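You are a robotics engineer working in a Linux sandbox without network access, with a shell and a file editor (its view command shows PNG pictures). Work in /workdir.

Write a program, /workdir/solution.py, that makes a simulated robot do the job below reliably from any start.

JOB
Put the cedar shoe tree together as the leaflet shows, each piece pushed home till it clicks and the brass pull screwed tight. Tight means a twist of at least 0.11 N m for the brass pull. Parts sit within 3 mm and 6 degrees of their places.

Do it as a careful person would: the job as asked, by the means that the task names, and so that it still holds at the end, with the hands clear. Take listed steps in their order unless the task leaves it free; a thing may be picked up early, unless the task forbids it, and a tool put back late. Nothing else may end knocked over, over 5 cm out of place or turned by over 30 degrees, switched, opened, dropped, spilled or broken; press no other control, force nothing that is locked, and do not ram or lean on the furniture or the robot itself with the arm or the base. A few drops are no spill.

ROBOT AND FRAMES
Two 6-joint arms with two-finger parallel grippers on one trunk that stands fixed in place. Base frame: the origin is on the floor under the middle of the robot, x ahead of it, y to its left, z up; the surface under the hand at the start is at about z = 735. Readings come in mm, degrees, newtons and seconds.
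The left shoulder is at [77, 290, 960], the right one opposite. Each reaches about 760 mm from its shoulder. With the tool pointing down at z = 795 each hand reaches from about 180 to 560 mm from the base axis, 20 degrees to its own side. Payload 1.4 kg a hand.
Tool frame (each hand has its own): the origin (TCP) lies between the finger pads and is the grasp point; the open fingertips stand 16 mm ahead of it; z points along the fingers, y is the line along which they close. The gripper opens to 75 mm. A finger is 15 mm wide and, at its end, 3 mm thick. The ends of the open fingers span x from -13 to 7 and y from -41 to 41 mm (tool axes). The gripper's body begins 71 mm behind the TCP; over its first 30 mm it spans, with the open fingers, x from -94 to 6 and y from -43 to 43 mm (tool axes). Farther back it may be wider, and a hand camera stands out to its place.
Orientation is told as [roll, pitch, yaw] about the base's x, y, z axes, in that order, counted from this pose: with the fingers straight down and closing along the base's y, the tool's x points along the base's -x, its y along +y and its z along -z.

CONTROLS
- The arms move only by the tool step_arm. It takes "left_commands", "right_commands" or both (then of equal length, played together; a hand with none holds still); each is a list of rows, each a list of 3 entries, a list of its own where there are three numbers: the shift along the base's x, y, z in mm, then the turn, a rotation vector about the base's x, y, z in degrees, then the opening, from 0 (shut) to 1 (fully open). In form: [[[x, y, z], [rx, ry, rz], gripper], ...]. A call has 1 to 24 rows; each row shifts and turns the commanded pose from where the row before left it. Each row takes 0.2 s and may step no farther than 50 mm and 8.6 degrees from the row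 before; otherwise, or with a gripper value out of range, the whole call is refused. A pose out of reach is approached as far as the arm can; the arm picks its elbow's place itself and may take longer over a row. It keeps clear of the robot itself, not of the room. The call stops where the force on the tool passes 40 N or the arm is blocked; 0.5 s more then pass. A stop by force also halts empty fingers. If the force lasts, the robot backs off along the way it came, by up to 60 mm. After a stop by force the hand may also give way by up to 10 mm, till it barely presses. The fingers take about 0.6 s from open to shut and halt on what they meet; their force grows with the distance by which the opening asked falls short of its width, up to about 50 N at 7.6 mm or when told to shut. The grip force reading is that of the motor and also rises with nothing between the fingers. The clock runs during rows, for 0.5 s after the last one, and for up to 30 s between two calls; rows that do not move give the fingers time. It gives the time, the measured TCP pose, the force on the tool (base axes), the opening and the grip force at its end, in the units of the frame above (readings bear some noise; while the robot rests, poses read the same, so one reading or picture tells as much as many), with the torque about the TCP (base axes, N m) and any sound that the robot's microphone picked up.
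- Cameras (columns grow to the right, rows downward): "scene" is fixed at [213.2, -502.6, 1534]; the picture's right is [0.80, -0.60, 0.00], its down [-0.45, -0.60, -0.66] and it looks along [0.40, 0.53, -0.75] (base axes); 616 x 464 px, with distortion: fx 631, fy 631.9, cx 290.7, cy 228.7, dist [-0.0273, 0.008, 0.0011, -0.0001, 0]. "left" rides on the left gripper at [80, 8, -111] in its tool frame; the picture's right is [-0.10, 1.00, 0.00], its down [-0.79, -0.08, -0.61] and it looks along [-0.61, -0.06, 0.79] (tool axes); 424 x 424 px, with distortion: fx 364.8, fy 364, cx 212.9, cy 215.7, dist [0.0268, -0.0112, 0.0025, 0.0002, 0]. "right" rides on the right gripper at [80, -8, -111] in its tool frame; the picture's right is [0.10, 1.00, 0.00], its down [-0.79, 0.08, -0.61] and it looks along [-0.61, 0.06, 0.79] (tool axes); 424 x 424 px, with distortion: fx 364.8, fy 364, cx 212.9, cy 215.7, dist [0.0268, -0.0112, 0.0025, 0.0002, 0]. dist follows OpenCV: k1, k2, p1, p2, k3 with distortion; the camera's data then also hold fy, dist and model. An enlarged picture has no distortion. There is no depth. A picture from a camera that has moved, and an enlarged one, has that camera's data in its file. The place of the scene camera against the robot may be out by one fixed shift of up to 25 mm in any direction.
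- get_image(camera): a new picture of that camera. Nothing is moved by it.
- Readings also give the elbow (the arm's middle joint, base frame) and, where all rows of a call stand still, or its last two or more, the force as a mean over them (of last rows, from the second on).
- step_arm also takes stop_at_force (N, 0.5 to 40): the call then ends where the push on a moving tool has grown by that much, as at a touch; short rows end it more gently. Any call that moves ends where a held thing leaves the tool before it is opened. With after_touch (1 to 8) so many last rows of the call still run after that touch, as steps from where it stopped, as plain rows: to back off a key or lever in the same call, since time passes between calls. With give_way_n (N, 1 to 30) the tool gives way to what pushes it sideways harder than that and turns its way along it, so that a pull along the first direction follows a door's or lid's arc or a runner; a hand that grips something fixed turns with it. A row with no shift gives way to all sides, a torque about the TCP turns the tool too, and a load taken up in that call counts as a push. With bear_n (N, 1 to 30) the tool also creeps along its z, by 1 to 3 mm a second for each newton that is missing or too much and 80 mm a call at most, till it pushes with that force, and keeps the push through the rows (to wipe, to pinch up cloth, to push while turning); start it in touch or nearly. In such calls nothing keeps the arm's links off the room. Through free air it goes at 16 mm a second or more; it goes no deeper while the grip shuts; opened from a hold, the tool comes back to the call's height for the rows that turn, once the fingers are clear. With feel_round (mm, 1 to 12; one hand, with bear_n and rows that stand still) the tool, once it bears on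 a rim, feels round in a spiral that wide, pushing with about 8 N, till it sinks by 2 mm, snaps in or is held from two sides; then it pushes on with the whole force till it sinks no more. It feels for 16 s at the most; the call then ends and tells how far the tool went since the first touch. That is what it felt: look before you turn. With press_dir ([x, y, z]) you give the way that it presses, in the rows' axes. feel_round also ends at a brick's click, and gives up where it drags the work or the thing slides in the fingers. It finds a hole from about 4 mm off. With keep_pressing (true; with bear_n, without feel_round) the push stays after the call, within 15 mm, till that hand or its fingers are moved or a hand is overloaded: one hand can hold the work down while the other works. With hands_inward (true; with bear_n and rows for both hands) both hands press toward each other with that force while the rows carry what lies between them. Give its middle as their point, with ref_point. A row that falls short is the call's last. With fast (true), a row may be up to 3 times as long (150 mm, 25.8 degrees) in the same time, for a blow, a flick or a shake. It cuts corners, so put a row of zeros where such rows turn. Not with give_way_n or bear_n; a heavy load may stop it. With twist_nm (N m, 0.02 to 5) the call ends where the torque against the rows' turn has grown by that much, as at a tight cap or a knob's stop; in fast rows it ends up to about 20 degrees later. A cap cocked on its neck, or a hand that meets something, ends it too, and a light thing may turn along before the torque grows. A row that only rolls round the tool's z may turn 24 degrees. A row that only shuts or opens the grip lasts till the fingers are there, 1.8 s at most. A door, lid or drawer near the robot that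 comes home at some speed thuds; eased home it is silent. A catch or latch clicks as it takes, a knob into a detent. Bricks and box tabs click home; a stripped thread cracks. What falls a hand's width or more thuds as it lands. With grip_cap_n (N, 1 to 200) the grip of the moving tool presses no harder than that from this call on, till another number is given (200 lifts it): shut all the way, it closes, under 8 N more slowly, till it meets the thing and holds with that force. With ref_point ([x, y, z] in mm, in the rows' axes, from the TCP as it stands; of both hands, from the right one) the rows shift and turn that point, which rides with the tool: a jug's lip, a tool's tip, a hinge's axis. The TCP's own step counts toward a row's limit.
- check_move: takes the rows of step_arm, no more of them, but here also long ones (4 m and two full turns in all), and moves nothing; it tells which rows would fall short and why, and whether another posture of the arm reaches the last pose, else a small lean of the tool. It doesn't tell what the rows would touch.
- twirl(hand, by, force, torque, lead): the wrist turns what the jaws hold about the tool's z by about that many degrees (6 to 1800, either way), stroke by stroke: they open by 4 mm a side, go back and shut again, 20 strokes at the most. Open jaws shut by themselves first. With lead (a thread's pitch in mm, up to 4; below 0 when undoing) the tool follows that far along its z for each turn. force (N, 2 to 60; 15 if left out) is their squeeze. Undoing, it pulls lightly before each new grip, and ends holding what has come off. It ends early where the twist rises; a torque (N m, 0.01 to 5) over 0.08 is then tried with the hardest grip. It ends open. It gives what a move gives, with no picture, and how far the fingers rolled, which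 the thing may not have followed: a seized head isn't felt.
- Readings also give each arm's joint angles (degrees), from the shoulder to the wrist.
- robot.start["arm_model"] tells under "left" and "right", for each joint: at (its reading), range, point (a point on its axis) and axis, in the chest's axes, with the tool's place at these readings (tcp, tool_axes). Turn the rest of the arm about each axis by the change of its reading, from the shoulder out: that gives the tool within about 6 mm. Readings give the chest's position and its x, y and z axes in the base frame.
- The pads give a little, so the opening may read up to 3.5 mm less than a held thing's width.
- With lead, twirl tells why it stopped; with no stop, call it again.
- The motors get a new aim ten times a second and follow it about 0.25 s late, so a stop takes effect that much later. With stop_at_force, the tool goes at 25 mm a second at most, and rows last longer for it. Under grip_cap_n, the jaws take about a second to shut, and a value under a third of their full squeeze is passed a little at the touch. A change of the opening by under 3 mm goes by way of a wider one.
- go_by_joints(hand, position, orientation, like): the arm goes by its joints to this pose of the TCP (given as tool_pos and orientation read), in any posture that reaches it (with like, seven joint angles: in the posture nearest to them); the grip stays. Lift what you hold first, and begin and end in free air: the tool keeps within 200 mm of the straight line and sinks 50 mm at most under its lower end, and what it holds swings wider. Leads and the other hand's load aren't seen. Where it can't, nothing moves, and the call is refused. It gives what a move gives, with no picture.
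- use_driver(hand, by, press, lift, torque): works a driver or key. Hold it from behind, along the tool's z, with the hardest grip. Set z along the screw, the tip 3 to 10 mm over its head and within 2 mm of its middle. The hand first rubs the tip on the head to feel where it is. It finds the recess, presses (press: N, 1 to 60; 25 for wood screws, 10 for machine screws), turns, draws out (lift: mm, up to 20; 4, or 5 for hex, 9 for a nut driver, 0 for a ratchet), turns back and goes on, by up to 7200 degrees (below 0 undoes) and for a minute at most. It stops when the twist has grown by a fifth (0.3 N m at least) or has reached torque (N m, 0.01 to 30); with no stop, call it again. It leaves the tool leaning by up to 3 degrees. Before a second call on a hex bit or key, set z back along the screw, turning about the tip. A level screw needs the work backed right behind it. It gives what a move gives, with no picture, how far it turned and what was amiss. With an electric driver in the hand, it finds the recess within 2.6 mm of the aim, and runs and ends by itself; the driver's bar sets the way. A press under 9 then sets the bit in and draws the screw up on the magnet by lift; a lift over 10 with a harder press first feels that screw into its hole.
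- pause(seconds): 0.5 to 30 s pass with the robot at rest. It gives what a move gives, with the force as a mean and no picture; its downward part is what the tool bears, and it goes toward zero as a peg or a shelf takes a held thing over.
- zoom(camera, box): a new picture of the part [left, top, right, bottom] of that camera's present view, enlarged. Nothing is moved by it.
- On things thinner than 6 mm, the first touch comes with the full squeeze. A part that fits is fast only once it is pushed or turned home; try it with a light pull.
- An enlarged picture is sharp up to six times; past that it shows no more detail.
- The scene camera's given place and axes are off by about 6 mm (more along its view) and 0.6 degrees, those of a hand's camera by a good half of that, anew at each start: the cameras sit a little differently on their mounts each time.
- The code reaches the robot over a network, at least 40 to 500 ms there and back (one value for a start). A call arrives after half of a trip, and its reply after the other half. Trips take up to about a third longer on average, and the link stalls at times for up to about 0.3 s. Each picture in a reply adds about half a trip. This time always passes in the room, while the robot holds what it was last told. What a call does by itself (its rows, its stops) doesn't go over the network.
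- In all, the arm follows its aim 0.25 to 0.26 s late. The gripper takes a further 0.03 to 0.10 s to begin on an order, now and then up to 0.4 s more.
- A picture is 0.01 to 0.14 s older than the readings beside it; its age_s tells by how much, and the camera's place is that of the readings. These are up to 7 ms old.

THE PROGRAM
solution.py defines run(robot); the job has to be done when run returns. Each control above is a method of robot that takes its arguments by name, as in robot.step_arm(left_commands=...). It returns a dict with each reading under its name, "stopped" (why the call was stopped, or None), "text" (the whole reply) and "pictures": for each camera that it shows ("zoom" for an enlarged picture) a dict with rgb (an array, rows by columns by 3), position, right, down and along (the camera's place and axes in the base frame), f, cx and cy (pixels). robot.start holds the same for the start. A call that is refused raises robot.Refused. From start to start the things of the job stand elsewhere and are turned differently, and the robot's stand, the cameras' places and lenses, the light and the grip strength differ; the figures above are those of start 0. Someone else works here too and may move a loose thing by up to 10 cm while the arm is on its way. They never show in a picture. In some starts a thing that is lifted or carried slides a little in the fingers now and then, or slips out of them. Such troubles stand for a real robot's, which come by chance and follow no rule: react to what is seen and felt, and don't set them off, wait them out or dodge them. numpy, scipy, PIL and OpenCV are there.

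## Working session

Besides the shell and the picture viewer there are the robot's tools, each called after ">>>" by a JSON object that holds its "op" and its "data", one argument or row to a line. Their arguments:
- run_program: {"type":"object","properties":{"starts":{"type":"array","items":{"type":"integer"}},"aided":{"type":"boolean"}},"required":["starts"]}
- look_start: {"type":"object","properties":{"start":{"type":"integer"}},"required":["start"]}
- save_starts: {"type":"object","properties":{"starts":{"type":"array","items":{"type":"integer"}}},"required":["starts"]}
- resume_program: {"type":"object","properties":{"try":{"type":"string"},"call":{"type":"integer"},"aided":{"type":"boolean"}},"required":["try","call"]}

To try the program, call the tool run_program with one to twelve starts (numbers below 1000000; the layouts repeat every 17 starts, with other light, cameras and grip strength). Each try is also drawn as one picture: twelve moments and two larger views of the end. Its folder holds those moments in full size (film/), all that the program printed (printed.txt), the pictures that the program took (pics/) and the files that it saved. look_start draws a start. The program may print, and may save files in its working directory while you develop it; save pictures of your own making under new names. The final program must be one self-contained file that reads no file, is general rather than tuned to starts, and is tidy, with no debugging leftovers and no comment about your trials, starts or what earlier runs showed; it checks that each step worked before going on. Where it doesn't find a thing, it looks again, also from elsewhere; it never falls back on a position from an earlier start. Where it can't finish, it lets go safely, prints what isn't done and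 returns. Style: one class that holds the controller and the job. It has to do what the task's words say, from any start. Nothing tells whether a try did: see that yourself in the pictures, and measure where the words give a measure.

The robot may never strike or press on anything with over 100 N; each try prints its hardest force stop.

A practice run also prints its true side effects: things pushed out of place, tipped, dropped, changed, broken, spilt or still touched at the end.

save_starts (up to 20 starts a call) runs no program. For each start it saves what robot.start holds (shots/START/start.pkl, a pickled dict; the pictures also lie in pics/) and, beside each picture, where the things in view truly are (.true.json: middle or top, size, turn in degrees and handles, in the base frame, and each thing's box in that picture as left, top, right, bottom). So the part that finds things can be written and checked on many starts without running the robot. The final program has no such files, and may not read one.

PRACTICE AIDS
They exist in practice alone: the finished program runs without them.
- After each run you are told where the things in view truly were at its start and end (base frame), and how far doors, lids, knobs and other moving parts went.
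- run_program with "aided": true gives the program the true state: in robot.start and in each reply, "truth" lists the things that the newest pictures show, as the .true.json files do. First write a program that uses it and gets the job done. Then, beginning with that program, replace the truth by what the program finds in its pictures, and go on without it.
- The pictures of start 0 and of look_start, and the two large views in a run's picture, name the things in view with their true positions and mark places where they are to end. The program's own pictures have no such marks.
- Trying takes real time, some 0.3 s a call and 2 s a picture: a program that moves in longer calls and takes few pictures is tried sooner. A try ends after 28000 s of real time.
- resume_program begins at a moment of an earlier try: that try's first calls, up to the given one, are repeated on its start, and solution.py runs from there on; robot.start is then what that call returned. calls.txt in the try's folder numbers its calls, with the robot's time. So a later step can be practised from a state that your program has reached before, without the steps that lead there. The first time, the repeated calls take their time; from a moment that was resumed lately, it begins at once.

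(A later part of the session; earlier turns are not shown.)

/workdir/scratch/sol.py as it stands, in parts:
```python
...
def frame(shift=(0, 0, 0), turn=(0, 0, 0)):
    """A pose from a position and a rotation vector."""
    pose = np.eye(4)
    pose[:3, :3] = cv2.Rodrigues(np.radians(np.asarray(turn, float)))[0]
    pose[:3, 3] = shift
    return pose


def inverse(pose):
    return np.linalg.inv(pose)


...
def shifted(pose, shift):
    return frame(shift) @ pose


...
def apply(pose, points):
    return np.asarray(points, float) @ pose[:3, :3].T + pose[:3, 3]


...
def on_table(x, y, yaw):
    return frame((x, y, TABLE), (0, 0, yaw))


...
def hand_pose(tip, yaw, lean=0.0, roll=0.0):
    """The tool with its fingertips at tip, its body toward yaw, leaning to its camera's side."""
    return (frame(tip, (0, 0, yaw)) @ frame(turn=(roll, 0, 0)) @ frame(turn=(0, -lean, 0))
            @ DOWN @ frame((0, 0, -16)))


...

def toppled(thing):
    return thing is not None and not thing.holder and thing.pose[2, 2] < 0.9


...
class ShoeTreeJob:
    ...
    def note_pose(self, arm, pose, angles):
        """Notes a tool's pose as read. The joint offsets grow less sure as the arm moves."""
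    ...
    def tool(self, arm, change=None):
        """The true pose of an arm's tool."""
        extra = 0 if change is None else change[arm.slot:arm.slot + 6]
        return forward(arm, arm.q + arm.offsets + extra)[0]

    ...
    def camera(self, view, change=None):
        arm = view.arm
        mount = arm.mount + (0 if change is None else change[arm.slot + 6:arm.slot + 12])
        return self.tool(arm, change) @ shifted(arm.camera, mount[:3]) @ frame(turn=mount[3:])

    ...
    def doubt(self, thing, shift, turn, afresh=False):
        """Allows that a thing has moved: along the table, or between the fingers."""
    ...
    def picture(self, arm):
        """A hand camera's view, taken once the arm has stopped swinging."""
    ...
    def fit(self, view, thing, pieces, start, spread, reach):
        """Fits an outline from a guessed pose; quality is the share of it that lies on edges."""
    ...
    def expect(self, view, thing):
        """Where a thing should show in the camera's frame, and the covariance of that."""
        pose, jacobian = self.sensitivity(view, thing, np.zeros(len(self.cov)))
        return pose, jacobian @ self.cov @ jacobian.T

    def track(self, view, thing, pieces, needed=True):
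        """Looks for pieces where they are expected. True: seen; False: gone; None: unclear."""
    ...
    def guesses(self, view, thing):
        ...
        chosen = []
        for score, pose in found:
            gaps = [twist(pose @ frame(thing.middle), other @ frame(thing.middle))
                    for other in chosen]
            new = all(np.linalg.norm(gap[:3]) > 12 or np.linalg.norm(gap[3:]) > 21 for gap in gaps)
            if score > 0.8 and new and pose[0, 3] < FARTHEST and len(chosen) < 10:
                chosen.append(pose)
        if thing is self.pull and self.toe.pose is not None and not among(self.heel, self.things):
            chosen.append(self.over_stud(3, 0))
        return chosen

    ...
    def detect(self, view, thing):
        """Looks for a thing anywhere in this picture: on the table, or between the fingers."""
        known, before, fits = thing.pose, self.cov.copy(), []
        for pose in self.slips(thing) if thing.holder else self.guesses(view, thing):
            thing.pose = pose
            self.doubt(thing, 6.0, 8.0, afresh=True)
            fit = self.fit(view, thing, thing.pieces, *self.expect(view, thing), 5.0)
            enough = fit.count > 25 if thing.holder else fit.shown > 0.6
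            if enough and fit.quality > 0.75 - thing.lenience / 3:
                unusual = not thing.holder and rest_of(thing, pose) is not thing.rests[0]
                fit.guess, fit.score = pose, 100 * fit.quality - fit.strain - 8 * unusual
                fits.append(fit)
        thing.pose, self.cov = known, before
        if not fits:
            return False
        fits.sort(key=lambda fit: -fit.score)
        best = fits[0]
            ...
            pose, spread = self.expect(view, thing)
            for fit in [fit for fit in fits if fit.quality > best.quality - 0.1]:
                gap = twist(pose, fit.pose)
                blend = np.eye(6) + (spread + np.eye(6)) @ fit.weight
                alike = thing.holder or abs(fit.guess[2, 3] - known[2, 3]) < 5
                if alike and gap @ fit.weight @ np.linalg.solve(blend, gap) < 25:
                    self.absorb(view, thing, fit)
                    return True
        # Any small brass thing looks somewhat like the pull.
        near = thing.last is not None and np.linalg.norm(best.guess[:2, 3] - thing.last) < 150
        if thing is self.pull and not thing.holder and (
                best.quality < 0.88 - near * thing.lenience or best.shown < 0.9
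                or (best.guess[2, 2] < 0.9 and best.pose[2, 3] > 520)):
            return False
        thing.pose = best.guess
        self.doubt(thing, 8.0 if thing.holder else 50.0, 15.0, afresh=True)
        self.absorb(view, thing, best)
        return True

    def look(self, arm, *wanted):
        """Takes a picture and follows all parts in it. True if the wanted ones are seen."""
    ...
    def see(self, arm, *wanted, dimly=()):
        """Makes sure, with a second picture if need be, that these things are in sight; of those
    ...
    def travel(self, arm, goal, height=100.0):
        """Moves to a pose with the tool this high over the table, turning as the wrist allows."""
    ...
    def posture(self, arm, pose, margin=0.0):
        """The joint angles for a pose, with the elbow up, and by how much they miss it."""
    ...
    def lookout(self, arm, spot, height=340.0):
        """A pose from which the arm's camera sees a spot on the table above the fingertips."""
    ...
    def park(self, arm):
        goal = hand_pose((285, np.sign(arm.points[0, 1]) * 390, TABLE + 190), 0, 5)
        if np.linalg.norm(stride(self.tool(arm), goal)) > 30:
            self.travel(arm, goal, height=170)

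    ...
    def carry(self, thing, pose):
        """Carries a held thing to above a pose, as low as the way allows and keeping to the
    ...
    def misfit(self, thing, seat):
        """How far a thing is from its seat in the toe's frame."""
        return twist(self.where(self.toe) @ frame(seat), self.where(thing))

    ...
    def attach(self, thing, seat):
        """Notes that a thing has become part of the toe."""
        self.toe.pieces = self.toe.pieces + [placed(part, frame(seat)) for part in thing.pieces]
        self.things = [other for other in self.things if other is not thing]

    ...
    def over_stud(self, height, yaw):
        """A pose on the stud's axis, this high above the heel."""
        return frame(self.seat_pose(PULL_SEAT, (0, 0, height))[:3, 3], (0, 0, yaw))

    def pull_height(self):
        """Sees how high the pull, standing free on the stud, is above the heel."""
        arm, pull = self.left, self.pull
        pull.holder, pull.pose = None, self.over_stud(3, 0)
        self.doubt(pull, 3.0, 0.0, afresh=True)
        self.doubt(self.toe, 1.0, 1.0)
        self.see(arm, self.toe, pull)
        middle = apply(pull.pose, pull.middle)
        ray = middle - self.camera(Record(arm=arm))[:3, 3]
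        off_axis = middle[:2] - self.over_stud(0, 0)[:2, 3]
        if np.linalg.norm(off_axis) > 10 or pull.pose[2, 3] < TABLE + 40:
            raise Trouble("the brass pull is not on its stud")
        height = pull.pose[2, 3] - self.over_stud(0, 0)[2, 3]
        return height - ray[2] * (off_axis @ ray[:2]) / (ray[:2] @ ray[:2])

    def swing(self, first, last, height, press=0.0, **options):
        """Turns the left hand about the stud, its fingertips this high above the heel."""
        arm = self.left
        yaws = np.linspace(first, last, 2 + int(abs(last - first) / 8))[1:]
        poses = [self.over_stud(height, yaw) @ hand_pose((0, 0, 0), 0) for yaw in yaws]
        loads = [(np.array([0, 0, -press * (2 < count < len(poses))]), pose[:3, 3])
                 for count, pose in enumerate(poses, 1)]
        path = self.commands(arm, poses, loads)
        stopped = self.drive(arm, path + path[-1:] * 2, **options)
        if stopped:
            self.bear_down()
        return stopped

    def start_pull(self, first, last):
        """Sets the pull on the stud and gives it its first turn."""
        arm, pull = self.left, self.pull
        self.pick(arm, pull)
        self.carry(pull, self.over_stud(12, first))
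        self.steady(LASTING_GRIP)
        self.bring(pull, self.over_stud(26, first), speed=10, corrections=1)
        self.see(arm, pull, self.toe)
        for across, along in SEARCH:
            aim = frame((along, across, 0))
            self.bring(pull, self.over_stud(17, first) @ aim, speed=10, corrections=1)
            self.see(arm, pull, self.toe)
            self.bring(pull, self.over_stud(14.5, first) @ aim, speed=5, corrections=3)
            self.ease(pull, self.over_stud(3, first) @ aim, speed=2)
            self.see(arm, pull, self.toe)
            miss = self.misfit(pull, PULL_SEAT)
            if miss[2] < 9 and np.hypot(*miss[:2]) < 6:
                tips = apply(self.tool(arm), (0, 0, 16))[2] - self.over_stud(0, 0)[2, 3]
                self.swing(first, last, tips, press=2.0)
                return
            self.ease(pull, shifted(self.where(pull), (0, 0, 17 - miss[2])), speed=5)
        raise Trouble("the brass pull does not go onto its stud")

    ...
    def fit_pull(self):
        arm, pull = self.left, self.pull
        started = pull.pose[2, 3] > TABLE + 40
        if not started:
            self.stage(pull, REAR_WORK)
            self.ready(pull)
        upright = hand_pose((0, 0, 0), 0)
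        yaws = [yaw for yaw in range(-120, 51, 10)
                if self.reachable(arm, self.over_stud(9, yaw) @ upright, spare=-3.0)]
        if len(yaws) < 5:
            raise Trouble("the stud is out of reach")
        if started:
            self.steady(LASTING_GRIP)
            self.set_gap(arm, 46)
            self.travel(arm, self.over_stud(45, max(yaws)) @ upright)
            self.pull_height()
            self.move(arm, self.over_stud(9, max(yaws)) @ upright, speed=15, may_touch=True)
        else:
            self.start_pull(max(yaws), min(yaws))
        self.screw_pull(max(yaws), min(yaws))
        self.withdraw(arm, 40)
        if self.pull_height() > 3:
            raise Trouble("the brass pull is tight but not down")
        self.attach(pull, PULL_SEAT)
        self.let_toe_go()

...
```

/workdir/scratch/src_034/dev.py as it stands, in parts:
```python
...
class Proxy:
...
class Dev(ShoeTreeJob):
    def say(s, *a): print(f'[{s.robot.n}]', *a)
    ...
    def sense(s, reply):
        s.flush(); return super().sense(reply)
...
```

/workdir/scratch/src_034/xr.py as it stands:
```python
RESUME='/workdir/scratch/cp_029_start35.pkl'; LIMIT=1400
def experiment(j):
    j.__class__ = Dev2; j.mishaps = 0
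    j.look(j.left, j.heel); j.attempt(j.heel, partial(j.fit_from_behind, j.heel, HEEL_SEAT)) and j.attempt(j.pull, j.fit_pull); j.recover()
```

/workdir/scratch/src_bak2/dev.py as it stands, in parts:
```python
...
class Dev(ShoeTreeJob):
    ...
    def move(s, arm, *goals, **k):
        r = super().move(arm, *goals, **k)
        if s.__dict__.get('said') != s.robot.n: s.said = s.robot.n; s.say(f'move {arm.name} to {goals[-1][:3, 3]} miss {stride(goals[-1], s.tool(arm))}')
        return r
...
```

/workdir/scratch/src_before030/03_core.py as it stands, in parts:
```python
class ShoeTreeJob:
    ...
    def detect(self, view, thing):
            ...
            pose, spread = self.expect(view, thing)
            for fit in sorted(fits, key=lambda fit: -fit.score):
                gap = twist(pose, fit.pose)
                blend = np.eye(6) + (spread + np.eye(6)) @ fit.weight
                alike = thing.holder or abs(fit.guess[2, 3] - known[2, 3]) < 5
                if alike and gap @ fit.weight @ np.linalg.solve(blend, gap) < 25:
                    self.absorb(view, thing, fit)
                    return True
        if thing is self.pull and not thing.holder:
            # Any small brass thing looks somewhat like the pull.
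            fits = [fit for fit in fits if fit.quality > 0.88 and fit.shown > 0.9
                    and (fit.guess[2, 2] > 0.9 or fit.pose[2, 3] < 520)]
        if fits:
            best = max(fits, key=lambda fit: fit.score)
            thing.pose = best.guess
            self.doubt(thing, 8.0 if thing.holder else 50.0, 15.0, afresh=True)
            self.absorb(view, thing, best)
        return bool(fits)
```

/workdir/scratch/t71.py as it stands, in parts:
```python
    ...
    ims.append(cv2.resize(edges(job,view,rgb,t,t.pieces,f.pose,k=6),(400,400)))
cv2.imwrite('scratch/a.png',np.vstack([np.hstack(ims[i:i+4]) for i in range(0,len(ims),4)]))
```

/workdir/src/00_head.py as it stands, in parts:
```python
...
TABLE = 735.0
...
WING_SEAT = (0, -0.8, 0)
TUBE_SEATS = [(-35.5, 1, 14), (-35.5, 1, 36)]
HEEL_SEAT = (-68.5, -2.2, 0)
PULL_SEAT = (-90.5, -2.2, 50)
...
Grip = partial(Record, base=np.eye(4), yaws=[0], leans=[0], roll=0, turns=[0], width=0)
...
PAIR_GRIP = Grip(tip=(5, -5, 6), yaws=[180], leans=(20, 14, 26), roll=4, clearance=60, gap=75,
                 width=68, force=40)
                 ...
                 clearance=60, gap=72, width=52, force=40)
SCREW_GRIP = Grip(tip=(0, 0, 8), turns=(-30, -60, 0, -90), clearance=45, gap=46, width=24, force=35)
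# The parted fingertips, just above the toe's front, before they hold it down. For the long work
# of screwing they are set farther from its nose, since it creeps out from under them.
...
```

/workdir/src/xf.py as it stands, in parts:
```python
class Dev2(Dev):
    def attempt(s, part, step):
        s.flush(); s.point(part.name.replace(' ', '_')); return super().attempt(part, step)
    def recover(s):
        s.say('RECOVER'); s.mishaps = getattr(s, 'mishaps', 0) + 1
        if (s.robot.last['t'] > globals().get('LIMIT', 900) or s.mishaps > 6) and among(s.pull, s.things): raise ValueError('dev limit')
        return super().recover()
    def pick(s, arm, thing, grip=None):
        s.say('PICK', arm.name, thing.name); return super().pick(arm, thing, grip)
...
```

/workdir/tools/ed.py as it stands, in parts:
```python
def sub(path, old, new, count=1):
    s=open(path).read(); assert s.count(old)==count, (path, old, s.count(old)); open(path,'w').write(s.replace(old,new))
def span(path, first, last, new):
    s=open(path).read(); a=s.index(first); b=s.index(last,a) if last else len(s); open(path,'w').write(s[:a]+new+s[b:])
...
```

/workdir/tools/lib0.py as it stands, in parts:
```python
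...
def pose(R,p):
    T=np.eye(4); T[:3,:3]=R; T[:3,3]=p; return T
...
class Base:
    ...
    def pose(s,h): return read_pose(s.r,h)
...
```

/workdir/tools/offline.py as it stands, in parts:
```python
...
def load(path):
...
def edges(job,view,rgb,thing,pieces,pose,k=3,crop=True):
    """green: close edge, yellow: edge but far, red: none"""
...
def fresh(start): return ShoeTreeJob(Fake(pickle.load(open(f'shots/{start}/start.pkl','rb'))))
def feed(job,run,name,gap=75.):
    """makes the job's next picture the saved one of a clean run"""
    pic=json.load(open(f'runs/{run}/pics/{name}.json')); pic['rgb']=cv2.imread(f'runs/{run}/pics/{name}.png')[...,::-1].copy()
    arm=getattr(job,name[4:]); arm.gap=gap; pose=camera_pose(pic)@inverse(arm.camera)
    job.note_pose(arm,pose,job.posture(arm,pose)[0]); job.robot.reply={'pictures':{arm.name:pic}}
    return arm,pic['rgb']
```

```bash
cd /workdir; cat src/dev.py src/xf.py scratch/xv.py scratch/xbase.py tools/offline.py tools/ed.py; cat shapes.txt | cut -c1-110 | grep -n '=' 
```

```text
# ======== development harness (not part of the final program)
import pickle, os, sys, time, traceback, copy
np.set_printoptions(suppress=True, linewidth=200, precision=1)
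TRUE = {'cedar toe block': ('toe', 78.3, (58, 13, 26)), 'cedar side wing': ('wing', -40.7, (51, -27.4, 24)),
        'cedar heel block': ('heel', -113.5, (-31.4, 1.4, 25))}
class Proxy:
    Refused = None
    def __init__(s, robot, n=0):
        s.r = robot; s.start = robot.start; s.n = n; s.Refused = robot.Refused; s.truth = {}; s.log = []; s.last = robot.start
    def __getattr__(s, name):
        f = getattr(s.r, name)
        def call(**kw):
            out = f(**kw); s.n += 1
            if 't' in out: s.last = out
            s.any = out
            for t in out.get('truth') or []: s.truth[t['name']] = t
            lines = [l for l in out.get('text', '').split('\n') if not l.startswith(('t:', 'left_', 'right_', 'chest', 'left joints', 'right joints', 'Picture', 'picture'))]
            if name not in ('get_image', 'zoom') and (lines or out['stopped']): print(f'  [{s.n}] {name}:', ' | '.join(lines)[:400], out['stopped'] or '')
            s.log.append((name, kw, {k: v for k, v in out.items() if k != 'pictures'}))
            return out
        return call
class Dev(ShoeTreeJob):
    def say(s, *a): print(f'[{s.robot.n}]', *a)
    def point(s, name):
        d = {k: v for k, v in s.__dict__.items() if k not in ('robot', 'shots', 'view')}
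        pickle.dump((s.robot.n, d), open(f'cp_{name}.pkl', 'wb')); s.say('CHECKPOINT', name, 't', s.robot.last['t'])
    def picture(s, arm, *a, **k):
        s.flush(); before = pickle.dumps({k: v for k, v in s.__dict__.items() if k not in ('robot', 'shots', 'view')})
        v = super().picture(arm, *a, **k); r = s.robot.any
        pic = list(r['pictures'].values())[0]
        s.view = (v, pic['rgb'], s.robot.n); v.notes = []
        pickle.dump((before, r), open(f'v{s.robot.n:03d}.pkl', 'wb'))
        return v
    def sense(s, reply):
        s.flush(); return super().sense(reply)
    def flush(s):
        if getattr(s, 'view', None) is None: return
        v, rgb, n = s.view; s.view = None
        im = np.ascontiguousarray(rgb[..., ::-1])
        for t in s.things + [None]:
            if t is not None and t.pose is None: continue
            for part in (t.pieces if t else v.grippers[v.arm.name][:2]):
                P, _ = outline(v, part, s.seen_from(v, t), 7)
                for p in project(v, P):
                    if abs(p).max() < 2000: cv2.circle(im, tuple(np.round(p * 4).astype(int).tolist()), 2, (0, 255, 0) if t else (255, 255, 0), -1, cv2.LINE_AA, 2)
        cv2.putText(im, f'{n} {v.arm.name}', (4, 14), 0, 0.5, (255, 0, 0), 1, cv2.LINE_AA)
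        cv2.imwrite(f'o{n:03d}.jpg', im)
    def fit(s, view, thing, *a, **k):
        f = super().fit(view, thing, *a, **k); view.lastfit = f; view.notes.append(round(float(f.quality),2)); return f
    def track(s, view, thing, *a, **k):
        view.notes=[]; old = s.seen_from(view, thing); r = super().track(view, thing, *a, **k); f = view.lastfit
        if r is not None or getattr(thing,'holder',None) or (a[1:] and a[1]): s.say(f'track {view.arm.name} {thing.name if thing else "fingers"}{" held" if thing and thing.holder else ""}: {r} q={view.notes} shown={f.shown:.2f} n={f.count}', twist(old, s.seen_from(view, thing)) if r else '', s.versus(thing) if r else '')
        return r
    def detect(s, view, thing, *a, **k):
        r = super().detect(view, thing, *a, **k)
        if r or thing.pose is not None: s.say(f'detect {view.arm.name} {thing.name}: {r}', (s.where(thing)[:3, 3], round(heading(s.where(thing)))) if r else '', s.versus(thing) if r else '')
        return r
    def versus(s, thing):
        if thing is None: return ''
        for k, (n, dy, c) in TRUE.items():
            if getattr(s, n) is thing and k in s.robot.truth:
                t = s.robot.truth[k]; W = s.where(thing)
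                return f"vs truth {apply(W, c) - t['centre']} "
        return ''
    def glide(s, arm, *goals, **k):
        super().glide(arm, *goals, **k)
        s.say(f'move {arm.name} to {goals[-1][:3, 3]} miss {stride(goals[-1], s.tool(arm))}')
    def commands(s, arm, poses, loads=None):
        q, worst = arm.q + arm.offsets, 0
        for p in poses:
            q, m = joints_for(arm, p, q); worst = max(worst, m)
        if worst > 2: s.say('IKMISS', round(worst, 1), q)
        return super().commands(arm, poses, loads)
    def set_gap(s, arm, gap, **k):
        super().set_gap(arm, gap, **k); s.say(f'gap {arm.name} {gap} -> {arm.gap} force {s.robot.last[arm.name + "_grip_force"]}')
    def scene(s, spot=None, half=70):
        p = s.robot.get_image(camera='scene')['pictures']['scene'] if not hasattr(s, 'scenecam') else s.scenecam
        s.scenecam = {k: v for k, v in p.items() if k != 'rgb'}
        if spot is not None:
            d = np.subtract(spot, p['position']); z = d @ p['along']; u = p['cx'] + p['f'] * (d @ p['right']) / z; v = p['cy'] + p['f'] * (d @ p['down']) / z
            u = int(np.clip(u, half, 616 - half)); v = int(np.clip(v, half * .75 + 1, 463 - half * .75))
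            im = s.robot.zoom(camera='scene', box=[u - half, int(v - half * .75), u + half, int(v + half * .75)])['pictures']['zoom']['rgb']
            cv2.imwrite(f'o{s.robot.n:03d}.jpg', im[..., ::-1])
def boot(robot, path=None):
    if path is None: return Dev(Proxy(robot))
    n, d = pickle.load(open(path, 'rb')); job = Dev.__new__(Dev); job.__dict__.update(d); job.robot = Proxy(robot, n)
    return job
def run(robot):
    job = boot(robot, globals().get('RESUME'))
    real = sys.stdout; sys.stdout = open('log.txt', 'w')
    try: experiment(job)
    except Exception: traceback.print_exc(file=sys.stdout)
    job.flush(); pickle.dump(job.robot.log, open('log.pkl', 'wb')); job.point('end')
    sys.stdout.close(); sys.stdout = real; lines = open('log.txt').read().split('\n')
    print('\n'.join(l[:110] for l in lines if l.startswith(('Trouble', 'Not fitted', 'The shoe')) or 'Error' in l or 'CHECKPOINT end' in l)[-700:])
def refresh(job):
    new = ShoeTreeJob(Proxy(type('R', (), dict(start=pickle.load(open('/workdir/shots/2/start.pkl', 'rb')), Refused=None))))
    for t in job.things:
        n = [o for o in new.things if o.name == t.name][0]
        for k, v in n.__dict__.items():
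            if k not in ('pose', 'holder'): setattr(t, k, v)
class Dev2(Dev):
    def attempt(s, part, step):
        s.flush(); s.point(part.name.replace(' ', '_')); return super().attempt(part, step)
    def recover(s):
        s.say('RECOVER'); s.mishaps = getattr(s, 'mishaps', 0) + 1
        if (s.robot.last['t'] > globals().get('LIMIT', 900) or s.mishaps > 6) and among(s.pull, s.things): raise ValueError('dev limit')
        return super().recover()
    def pick(s, arm, thing, grip=None):
        s.say('PICK', arm.name, thing.name); return super().pick(arm, thing, grip)
    def put_down(s, thing, pose):
        s.say('PUT', thing.name, pose[:3, 3], round(heading(pose))); return super().put_down(thing, pose)
    def thrust(s, thing, seat, ahead, force):
        r = super().thrust(thing, seat, ahead, force); s.say(f'thrust {ahead} {force} -> {s.misfit(thing, seat)} F {s.robot.last["left_force"]}'); return r
    def swing(s, first, last, height, press=0.0, **o):
        r = super().swing(first, last, height, press, **o); s.say(f'swing {first:.0f} {last:.0f} h {height:.1f} -> {heading(s.tool(s.left) @ DOWN):.0f} twist {s.left.twist} {r or ""}'); return r
    def pull_height(s):
        r = super().pull_height(); s.say(f'pull height {r:.1f}'); return r
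    def wing_on_pins(s, out):
        s.say('wing misfit', s.misfit(s.wing, WING_SEAT)); return super().wing_on_pins(out)
def experiment(j):
    j.__class__ = Dev2
    j.run()
def _roll(s):
    s.say('ROLL', s.wing.pose[:3, 3], (-s.wing.pose[2, :3]).round(2).tolist()); ShoeTreeJob.roll_wing(s)
Dev2.roll_wing = _roll
def boot(robot, path=None):
    before, r = pickle.load(open(STATE, 'rb')); job = Dev2.__new__(Dev2); job.__dict__.update(pickle.loads(before))
    job.robot = Proxy(robot, int(STATE[-7:-4]) - 1); job.mishaps = 0
    job.__dict__.setdefault('wing_aim', 0.8)
    return job
LIMIT = 1400
def boot(robot, path=None):
    START = 108 if robot.start['t'] < 100 else 109
    st = pickle.load(open(f'/workdir/shots/{START}/start.pkl', 'rb')); now = robot.start
    p = Proxy(robot, 0); p.start = st; job = Dev(p)
    job.sense(now)
    for a in job.arms: a.command, a.astray, a.opening = a.read, True, 1.0
    return job
LIMIT=1400
def snap(s, arm):
    s.flush(); im = s.robot.get_image(camera=arm.name)['pictures'][arm.name]['rgb']; cv2.imwrite(f'p{s.robot.n:03d}.jpg', im[..., ::-1])
import sys,pickle,json,time,importlib.util,subprocess,os
import numpy as np,cv2
sys.path.insert(0,'tools'); from mont import montage
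np.set_printoptions(suppress=True,linewidth=200,precision=1)
subprocess.run('tools/build.sh',env=dict(os.environ,OUT='scratch/sol.py'),check=True)
sys.path.insert(0,'scratch'); import sol; from sol import *
class Fake:
    def __init__(s,st): s.start=st; s.reply=st
    def get_image(s,camera): return s.reply
def draw(job,view,rgb,things,k=1):
    im=cv2.resize(np.ascontiguousarray(rgb[...,::-1]),None,fx=k,fy=k)
    for t in things:
        if t is not None and t.pose is None: continue
        pieces=t.pieces if t else view.grippers[view.arm.name][:2]
        for part in pieces:
            P,n=outline(view,part,job.seen_from(view,t),4)
            for p in project(view,P):
                if abs(p).max()<2000: cv2.circle(im,tuple(np.round(((p+.5)*k-.5)*4).astype(int)),3,(0,255,0) if t else (255,255,0),-1,cv2.LINE_AA,2)
    return im
def replay(path):
    before,r=pickle.load(open(path,'rb')); job=ShoeTreeJob.__new__(ShoeTreeJob); job.__dict__.update(pickle.loads(before))
    refresh(job); job.robot=Fake(r); name=list(r['pictures'])[0]; arm=getattr(job,name); view=job.picture(arm)
    return job,view,r['pictures'][name]['rgb']

def refresh(job):
    new=ShoeTreeJob(Fake(pickle.load(open('shots/2/start.pkl','rb'))))
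    for t in job.things:
        n=[o for o in new.things if o.name==t.name][0]
        merged=len(t.pieces)>1 and t.name=='toe block'
        for k,v in n.__dict__.items():
            if k not in('pose','holder') : setattr(t,k,v)
        if merged: t.pieces=t.pieces+new.wing.pieces

def load(path):
    before,r=pickle.load(open(path,'rb')); job=ShoeTreeJob.__new__(ShoeTreeJob); job.__dict__.update(pickle.loads(before))
    new=ShoeTreeJob(Fake(pickle.load(open('shots/2/start.pkl','rb'))))
    for k,v in new.__dict__.items(): job.__dict__.setdefault(k,v)
    for a,b in list(zip(job.arms,new.arms))+[(t,[o for o in new.things if o.name==t.name][0]) for t in job.things]:
        for k,v in b.__dict__.items(): a.__dict__.setdefault(k,v)
        if hasattr(b,'rests'): a.rests=b.rests
    job.robot=Fake(r); name=list(r['pictures'])[0]; arm=getattr(job,name)
    return job,arm,r['pictures'][name]['rgb']
def edges(job,view,rgb,thing,pieces,pose,k=3,crop=True):
    """green: close edge, yellow: edge but far, red: none"""
    im=cv2.resize(np.ascontiguousarray(rgb[...,::-1]),None,fx=k,fy=k,interpolation=cv2.INTER_CUBIC); allp=[]
    others=[solid(p,q,MARGINS[p.material]) for p,q in job.solids(view,thing)]
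    for part in pieces:
        scale=max(apply(pose,part.points)[:,2].mean(),60)/view.focal[0]
        P,N=outline(view,part,pose,max(2,1.2/scale)); px=project(view,P)
        keep=((px>5)&(px<view.size-6)).all(1)
        keep[keep]=~covered(P[keep],part.material,others+[solid(o,pose,.3) for o in pieces if o is not part])
        if not keep.any(): continue
        P,N,px=P[keep],N[keep],px[keep]; off,found=find_edges(view,px,N,part.material,np.ceil(max(1.5,.8/scale))); allp.append(px)
        for p,o,f in zip(px,off,found):
            cv2.circle(im,tuple(np.round(((p+.5)*k-.5)*4).astype(int)),6,(0,0,255) if not f else (0,255,0) if abs(o*scale)<max(.45,.8*scale) else (0,255,255),-1,cv2.LINE_AA,2)
    if crop and allp:
        px=np.vstack(allp); c=(px.min(0)+px.max(0))/2; h=max((px.max(0)-px.min(0)).max()/2+15,40)
        M=np.float32([[1,0,-(c[0]-h)*k],[0,1,-(c[1]-h)*k]]); im=cv2.warpAffine(im,M,(int(2*h*k),)*2); im=cv2.resize(im,(600,600))
    return im
def fresh(start): return ShoeTreeJob(Fake(pickle.load(open(f'shots/{start}/start.pkl','rb'))))
def feed(job,run,name,gap=75.):
    """makes the job's next picture the saved one of a clean run"""
    pic=json.load(open(f'runs/{run}/pics/{name}.json')); pic['rgb']=cv2.imread(f'runs/{run}/pics/{name}.png')[...,::-1].copy()
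    arm=getattr(job,name[4:]); arm.gap=gap; pose=camera_pose(pic)@inverse(arm.camera)
    job.note_pose(arm,pose,job.posture(arm,pose)[0]); job.robot.reply={'pictures':{arm.name:pic}}
    return arm,pic['rgb']
def sub(path, old, new, count=1):
    s=open(path).read(); assert s.count(old)==count, (path, old, s.count(old)); open(path,'w').write(s.replace(old,new))
def span(path, first, last, new):
    s=open(path).read(); a=s.index(first); b=s.index(last,a) if last else len(s); open(path,'w').write(s[:a]+new+s[b:])
H,P,C,M,J,S=['/workdir/src/'+n for n in ('00_head.py','02_helpers.py','03_core.py','04_move.py','05_job.py','06_steps.py')]cat: shapes.txt: No such file or directory
```

>>> {"op": "save_starts", "data": {
  "starts": [122]
}}

```text
shots/122: start.pkl, pics/000_scene.true.json, pics/000_right.true.json, pics/000_left.true.json
```

```bash
cd /workdir; cat scratch/t72.py; cat tools/build.sh; sed -n '135,146p' src/03_core.py
```

```text
import sys; sys.path.insert(0,'tools')
from offline import *
for run,n in [('051_start25',k) for k in (234,236,238,249,251,258,260,262,264,268,270,277,305,320,322,324,341)]:
    job,arm,rgb=load(f'runs/{run}/v{n:03d}.pkl'); view=job.picture(arm); t=job.pull; t.lenience=0
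    if t.last is None: t.last=t.pose[:2,3]
    t.pose=None
    r=job.detect(view,t)
    print(n,r,(t.pose[:3,3],np.degrees(np.arccos(t.pose[2,2])).round(1),np.degrees(np.arctan2(t.pose[1,2],t.pose[0,2])).round()) if r else '')
#!/bin/sh
# usage: build.sh [dev files...]  -> solution.py
cd /workdir
cat src/00_head.py src/shapes.txt src/02_helpers.py src/03_core.py src/04_move.py src/05_job.py src/06_steps.py "$@" > ${OUT:-solution.py}
        if afresh:
            self.cov[block, :] = self.cov[:, block] = 0
        if thing.holder:
            to_thing = np.kron(np.eye(2), thing.pose[:3, :3].T)
            to_thing[:3, 3:] = np.radians(np.cross(thing.pose[:3, :3].T, thing.pose[:3, 3])) * -1
            spread = to_thing * [shift, shift / 3, shift, turn / 2, turn, turn / 2]
        else:
            rise = min(shift, 3.0) * (thing.pose[2, 3] > TABLE + 40 or toppled(thing))
            rock = min(turn, 5.0) * toppled(thing)
            spread = np.kron(np.eye(2), thing.pose[:3, :3].T)
            spread *= [shift, shift, rise, rock, rock, turn]
        if thing.spin:
```

```bash
cd /workdir; cat > scratch/t80.py <<'EOF'
import sys; sys.path.insert(0,'tools')
from offline import *
ims=[]
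for name in '284_right 300_right 303_left 313_left 288_left'.split():
    job=fresh(122)
    for t,seat in [(job.wing,WING_SEAT),(job.tubes[0],TUBE_SEATS[0]),(job.tubes[1],TUBE_SEATS[1]),(job.heel,HEEL_SEAT)]: job.attach(t,seat)
    job.toe.holes=[]
    for a in job.arms:
        job.robot.reply=job.robot.start; v=job.picture(a); job.track(v,None,v.grippers[a.name][:4])
    arm,rgb=feed(job,'054_start122',name)
    # the other hand parked
    other=job.left if arm is job.right else job.right
    goal=hand_pose((285,np.sign(other.points[0,1])*390,TABLE+190),0,5); job.note_pose(other,goal,job.posture(other,goal)[0])
    view=job.picture(arm); job.track(view,None,view.grippers[arm.name][:4])
    # toe from truth
    pullxy=np.array([288,-10.]); yaw=np.degrees(np.arctan2(-66+2,294-287)); 
    P=on_table(0,0,yaw); P[:2,3]=pullxy-apply(P,PULL_SEAT)[:2]
    job.toe.pose=P; job.doubt(job.toe,10,5,afresh=True)
    r=job.track(view,job.toe,job.toe.pieces)
    if not r: r=job.detect(view,job.toe)
    print(name,'toe',r)
    t=job.pull; t.last=pullxy
    before=job.cov.copy()
    G=[job.over_stud(3,0)]+[shifted(job.over_stud(0,0),frame(turn=(0,0,a))[:3,0]*10) for a in range(0,360,60)]
    best=None
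    for g in G:
        t.pose=g; job.doubt(t,6,8,afresh=True); f=job.fit(view,t,t.pieces,*job.expect(view,t),5.0)
        print('   ',(g[:3,3]-job.over_stud(0,0)[:3,3]).round(),round(f.quality,2),round(f.shown,2),f.count,round(getattr(f,'strain',0),1), (apply(inverse(job.over_stud(0,0))@job.camera(view),f.pose[:3,3]).round(1) if f.quality else ''))
        if f.quality and (best is None or f.quality>best.quality): best=f
    job.cov=before
    if best: ims.append(edges(job,view,rgb,t,t.pieces,best.pose))
cv2.imwrite('scratch/a.png',np.hstack([cv2.resize(i,(380,380)) for i in ims]))
EOF
python scratch/t80.py
```

```text
284_right toe True
    [0. 0. 3.] 0.0 0.88 44 0 
    [10.  0.  0.] 1.0 0.62 31 2.4 [ 4.5 -8.9 -1.8]
    [5. 9. 0.] 0.0 0.73 36 0 
    [-5.  9.  0.] 0.0 0.69 34 0 
    [-10.   0.   0.] 0.0 0.64 32 0 
    [-5. -9.  0.] 1.0 0.62 31 1.6 [ 4.1 -9.3 -0.8]
    [ 5. -9.  0.] 1.0 0.63 32 0.8 [ 4.3 -9.1 -1.3]
300_right toe True
    [0. 0. 3.] 0.06 0.87 46 0.4 [ 3.3 -2.8  2.6]
    [10.  0.  0.] 1.0 0.7 37 3.3 [ 5.  -7.2 -2.7]
    [5. 9. 0.] 0.0 0.75 38 0 
    [-5.  9.  0.] 0.0 0.7 37 0 
    [-10.   0.   0.] 0.0 0.6 32 0 
    [-5. -9.  0.] 1.0 0.74 39 2.5 [ 4.6 -8.4 -1.6]
    [ 5. -9.  0.] 1.0 0.74 39 1.4 [ 4.6 -8.4 -1.7]
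303_left toe True
    [0. 0. 3.] 1.0 0.3 15 0.7 [ 1.8 -6.2  3.4]
    [10.  0.  0.] 0.0 0.39 19 0 
    [5. 9. 0.] 0.0 0.46 23 0 
    [-5.  9.  0.] 0.19 0.53 27 0.5 [-6.9  2.9  0.3]
    [-10.   0.   0.] 0.0 0.43 22 0 
    [-5. -9.  0.] 1.0 0.24 12 0.9 [ 3.1 -8.8  0. ]
    [ 5. -9.  0.] 1.0 0.24 12 0.1 [ 3.3 -9.1 -0.3]
313_left toe True
    [0. 0. 3.] 1.0 0.56 27 1.3 [ 2.9 -7.5  2.6]
    [10.  0.  0.] 0.0 0.54 25 0 
    [5. 9. 0.] 0.0 0.51 24 0 
    [-5.  9.  0.] 0.27 0.53 25 0.7 [-7.4  2.1  0.3]
    [-10.   0.   0.] 0.0 0.43 20 0 
    [-5. -9.  0.] 0.97 0.49 23 1.4 [ 4.1 -9.6 -0.4]
    [ 5. -9.  0.] 0.97 0.49 23 0.4 [ 4.4 -9.9 -0.9]
288_left toe True
    [0. 0. 3.] 1.0 0.48 28 0.9 [ 3.1 -6.6  2.8]
    [10.  0.  0.] 1.0 0.43 24 1.6 [ 4.  -8.9  0. ]
    [5. 9. 0.] 0.0 0.44 25 0 
    [-5.  9.  0.] 0.17 0.47 28 0.2 [-5.8  5.4  0.3]
    [-10.   0.   0.] 0.0 0.14 8 0 
    [-5. -9.  0.] 0.14 0.38 21 0.2 [ -2.4 -11.6   0.3]
    [ 5. -9.  0.] 1.0 0.43 24 0.1 [ 4.1 -9.4 -0.5]
```

View /workdir/scratch/a.png

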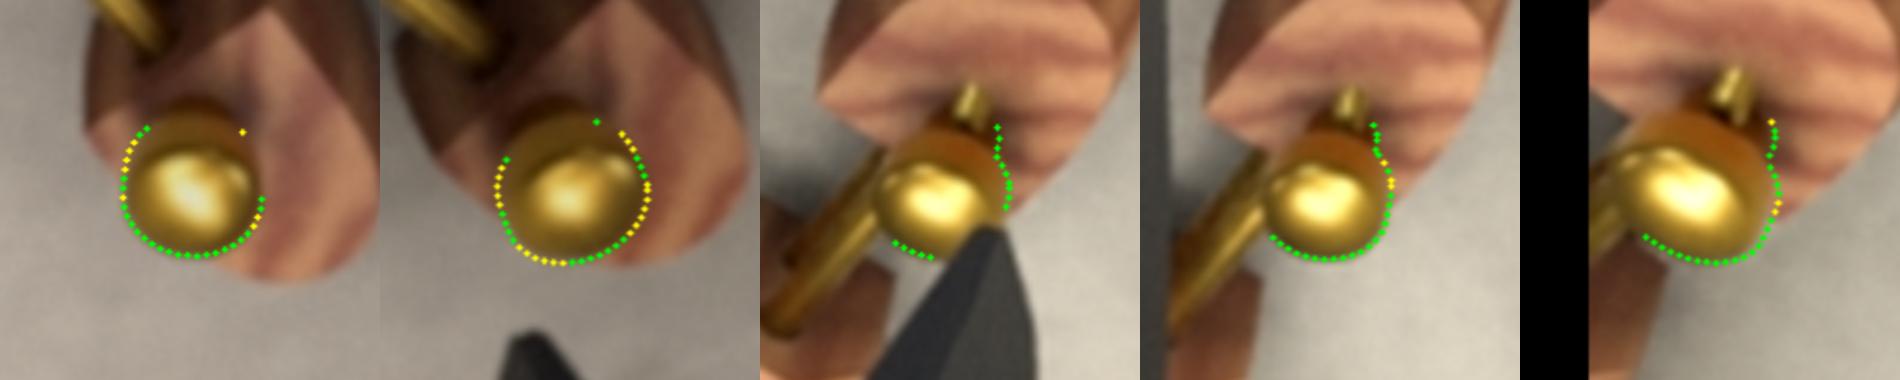

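```bash
cd /workdir; cat > scratch/e80.py <<'EOF'
import sys; sys.path.insert(0,'tools')
from ed import *
sub(P,'''def toppled(thing):''','''def aloft(pose):
    """Whether a thing that nothing holds is up on the heel block."""
    return pose[2, 3] > TABLE + 40


def toppled(thing):''')
sub(C,'''(thing.pose[2, 3] > TABLE + 40 or toppled(thing))''','''(aloft(thing.pose) or toppled(thing))''')
sub(C,'''            chosen.append(self.over_stud(3, 0))
''','''            around = [frame(turn=(0, 0, yaw))[:3, 0] * 10 for yaw in range(0, 360, 60)]
            chosen += [shifted(self.over_stud(0, 0), shift) for shift in [(0, 0, 3)] + around]
''')
sub(C,'''fit.count > 25 if thing.holder else fit.shown > 0.6
''','''fit.count > 25 if thing.holder else fit.shown > 0.6 - 0.2 * aloft(pose)
''')
span(C,'''        # Any small brass thing looks''','''        thing.pose = best.guess''','''        if thing is self.pull and not thing.holder:
            # Any small brass thing looks somewhat like the pull.
            near = thing.last is not None and np.linalg.norm(best.guess[:2, 3] - thing.last) < 150
            hidden = best.shown < 0.9 - 1.5 * near * thing.lenience and not aloft(best.guess)
            distant = best.guess[2, 2] < 0.9 and best.pose[2, 3] > 520
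            if hidden or distant or best.quality < 0.88 - near * thing.lenience:
                return False
''')
sub(S,'''        if np.linalg.norm(off_axis) > 10 or pull.pose[2, 3] < TABLE + 40:''','''        if np.linalg.norm(off_axis) > 10 or not aloft(pull.pose):''')
sub(S,'''    def swing(self, first''','''    def on_stud(self, yaws):
        """Sees from two sides whether the pull stands on its stud, or on the heel beside it."""
        self.doubt(self.pull, 6.0, 0.0)
        self.left.opening = 1.0
        for yaw in min(yaws), max(yaws):
            self.travel(self.left, self.over_stud(50, yaw) @ hand_pose((10, 0, 0), 0))
            self.see(self.left, self.toe, self.pull)
        return np.hypot(*self.misfit(self.pull, PULL_SEAT)[:2]) < 6

    def swing(self, first''')
sub(S,'''        self.pick(arm, pull)
        self.carry(pull, self.over_stud(12, first))''','''        self.pick(arm, pull, PERCH_GRIP if aloft(pull.pose) else SCREW_GRIP)
        self.carry(pull, self.over_stud(12, first))''')
sub(S,'''        started = pull.pose[2, 3] > TABLE + 40
        if not started:''','''        if not aloft(pull.pose):''')
sub(S,'''        if started:
''','''        if aloft(pull.pose) and self.on_stud(yaws):
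''')
sub(H,'''SCREW_GRIP = Grip(tip=(0, 0, 8), turns=(-30, -60, 0, -90), clearance=45, gap=46, width=24, force=35)
''','''# The pull is gripped low, except where it stands beside its stud.
SCREW_GRIP, PERCH_GRIP = (
    Grip(tip=(0, 0, z), turns=(-30, -60, 0, -90), clearance=45, gap=46, width=24, force=35)
    for z in (8, 14))
''')
EOF
python scratch/e80.py
cat > scratch/xb122.py <<'EOF'
def boot(robot, path=None):
    st = pickle.load(open('/workdir/shots/122/start.pkl', 'rb')); now = robot.start
    p = Proxy(robot, 0); p.start = st; job = Dev2(p)
    job.sense(now)
    for a in job.arms: a.command, a.astray, a.opening = a.read, True, 1.0
    return job
LIMIT=1600
def experiment(j):
    for t,seat in [(j.wing,WING_SEAT),(j.tubes[0],TUBE_SEATS[0]),(j.tubes[1],TUBE_SEATS[1]),(j.heel,HEEL_SEAT)]: j.attach(t,seat)
    j.toe.holes=[]; j.toe.grip=PAIR_GRIP
    pullxy=np.array([288,-10.]); yaw=np.degrees(np.arctan2(-66+2,294-287))
    P=on_table(0,0,yaw); P[:2,3]=pullxy-apply(P,PULL_SEAT)[:2]
    j.toe.pose=P; j.doubt(j.toe,5,3,afresh=True); j.pull.last=pullxy
    for arm in j.arms:
        j.move(arm, j.tool(arm)); j.look(arm)
    for arm in j.arms[::-1]:
        j.travel(arm, j.lookout(arm,(300,-60)), height=170); j.say(j.look(arm, j.toe)); j.park(arm)
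    j.pull.pose=None
    j.say('DONE', j.attempt(j.pull, j.fit_pull)); j.recover()
EOF
cp scratch/xb122.py src/xr.py; tools/build.sh src/dev.py src/xf.py src/xr.py; sed -n '236,244p' runs/054_start122/calls.txt; python - <<'EOF'
import glob,os
fs=sorted(os.path.basename(f) for f in glob.glob('/workdir/runs/054_start122/pics/*.png'))
calls=[l.split() for l in open('/workdir/runs/054_start122/calls.txt')]
g=[c for c in calls if 'get_image' in c]
for f,c in list(zip([f for f in fs if not f.startswith('000')],g))[54:66]: print(f,c)
EOF
```

```text
236 458.9 s step_arm
237 460.4 s step_arm
238 462.6 s step_arm
239 464.7 s step_arm
240 469.0 s step_arm
241 472.9 s step_arm
242 473.2 s get_image
243 476.6 s step_arm
244 477.0 s get_image
266_right.png ['226', '432.9', 's', 'get_image']
270_left.png ['229', '442.5', 's', 'get_image']
272_left.png ['231', '446.2', 's', 'get_image']
276_left.png ['235', '454.0', 's', 'get_image']
284_right.png ['242', '473.2', 's', 'get_image']
286_right.png ['244', '477.0', 's', 'get_image']
288_left.png ['246', '481.1', 's', 'get_image']
291_right.png ['249', '488.2', 's', 'get_image']
293_right.png ['251', '492.4', 's', 'get_image']
296_right.png ['253', '496.0', 's', 'get_image']
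298_left.png ['255', '499.9', 's', 'get_image']
300_right.png ['257', '504.3', 's', 'get_image']
```

>>> {"op": "resume_program", "data": {
  "try": "054_start122",
  "call": 240,
  "aided": true
}}

```text
start 122: the program ran to its end; ended at 872 s after 162 calls; force stops 0; side effects: none; picture: runs/056_start122/film.png
truly, at the start (base frame, mm): cedar toe block middle [549.0, -49.0, 761.0], turned -168.0 degrees; cedar side wing middle [513.0, -188.0, 759.0], turned -40.0 degrees; brass tube middle [379.0, 108.0, 753.0], turned -154.0 degrees; brass tube middle [415.0, 125.0, 753.0], turned -154.0 degrees; cedar heel block middle [521.0, 112.0, 760.0], turned 4.0 degrees; brass pull middle [392.0, -120.0, 749.0], turned 135.0 degrees; pivot pin middle [430.0, 328.0, 759.0], turned 180.0 degrees; tube rest middle [398.0, 117.0, 744.0], turned -64.0 degrees; last pin middle [430.0, 380.0, 773.0], turned 180.0 degrees; pin block middle [430.0, 380.0, 749.0], turned -90.0 degrees; pivot pin middle [430.0, 432.0, 759.0], turned 180.0 degrees; knurled nut middle [505.0, 375.0, 744.0], turned 180.0 degrees; height ring middle [505.0, 435.0, 741.0], turned 180.0 degrees; tie bar middle [567.0, 375.0, 740.0], turned -88.0 degrees; shoe tree leaflet middle [711.0, -20.0, 868.0], turned -89.0 degrees
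truly, at the end (base frame, mm): cedar toe block middle [311.0, -156.0, 761.0], turned -157.0 degrees; cedar side wing middle [270.0, -149.0, 759.0], turned 148.0 degrees; brass tube middle [300.0, -61.0, 771.0], turned 180.0 degrees; brass tube middle [300.0, -61.0, 749.0], turned 180.0 degrees; cedar heel block middle [297.0, 4.0, 760.0], turned -5.0 degrees; brass pull middle [297.0, -4.0, 800.0], turned -104.0 degrees; last pin middle [430.0, 380.0, 773.0], turned 180.0 degrees; pivot pin middle [430.0, 328.0, 759.0], turned 180.0 degrees; pin block middle [430.0, 380.0, 749.0], turned -90.0 degrees; knurled nut middle [505.0, 375.0, 744.0], turned 180.0 degrees; height ring middle [505.0, 435.0, 741.0], turned 180.0 degrees; tie bar middle [567.0, 375.0, 740.0], turned -88.0 degrees; tube rest middle [395.0, 116.0, 744.0], turned -64.0 degrees
Trouble with the brass pull: the left hand fell 129 mm short of its goal.
[162] CHECKPOINT end t 871.6
```

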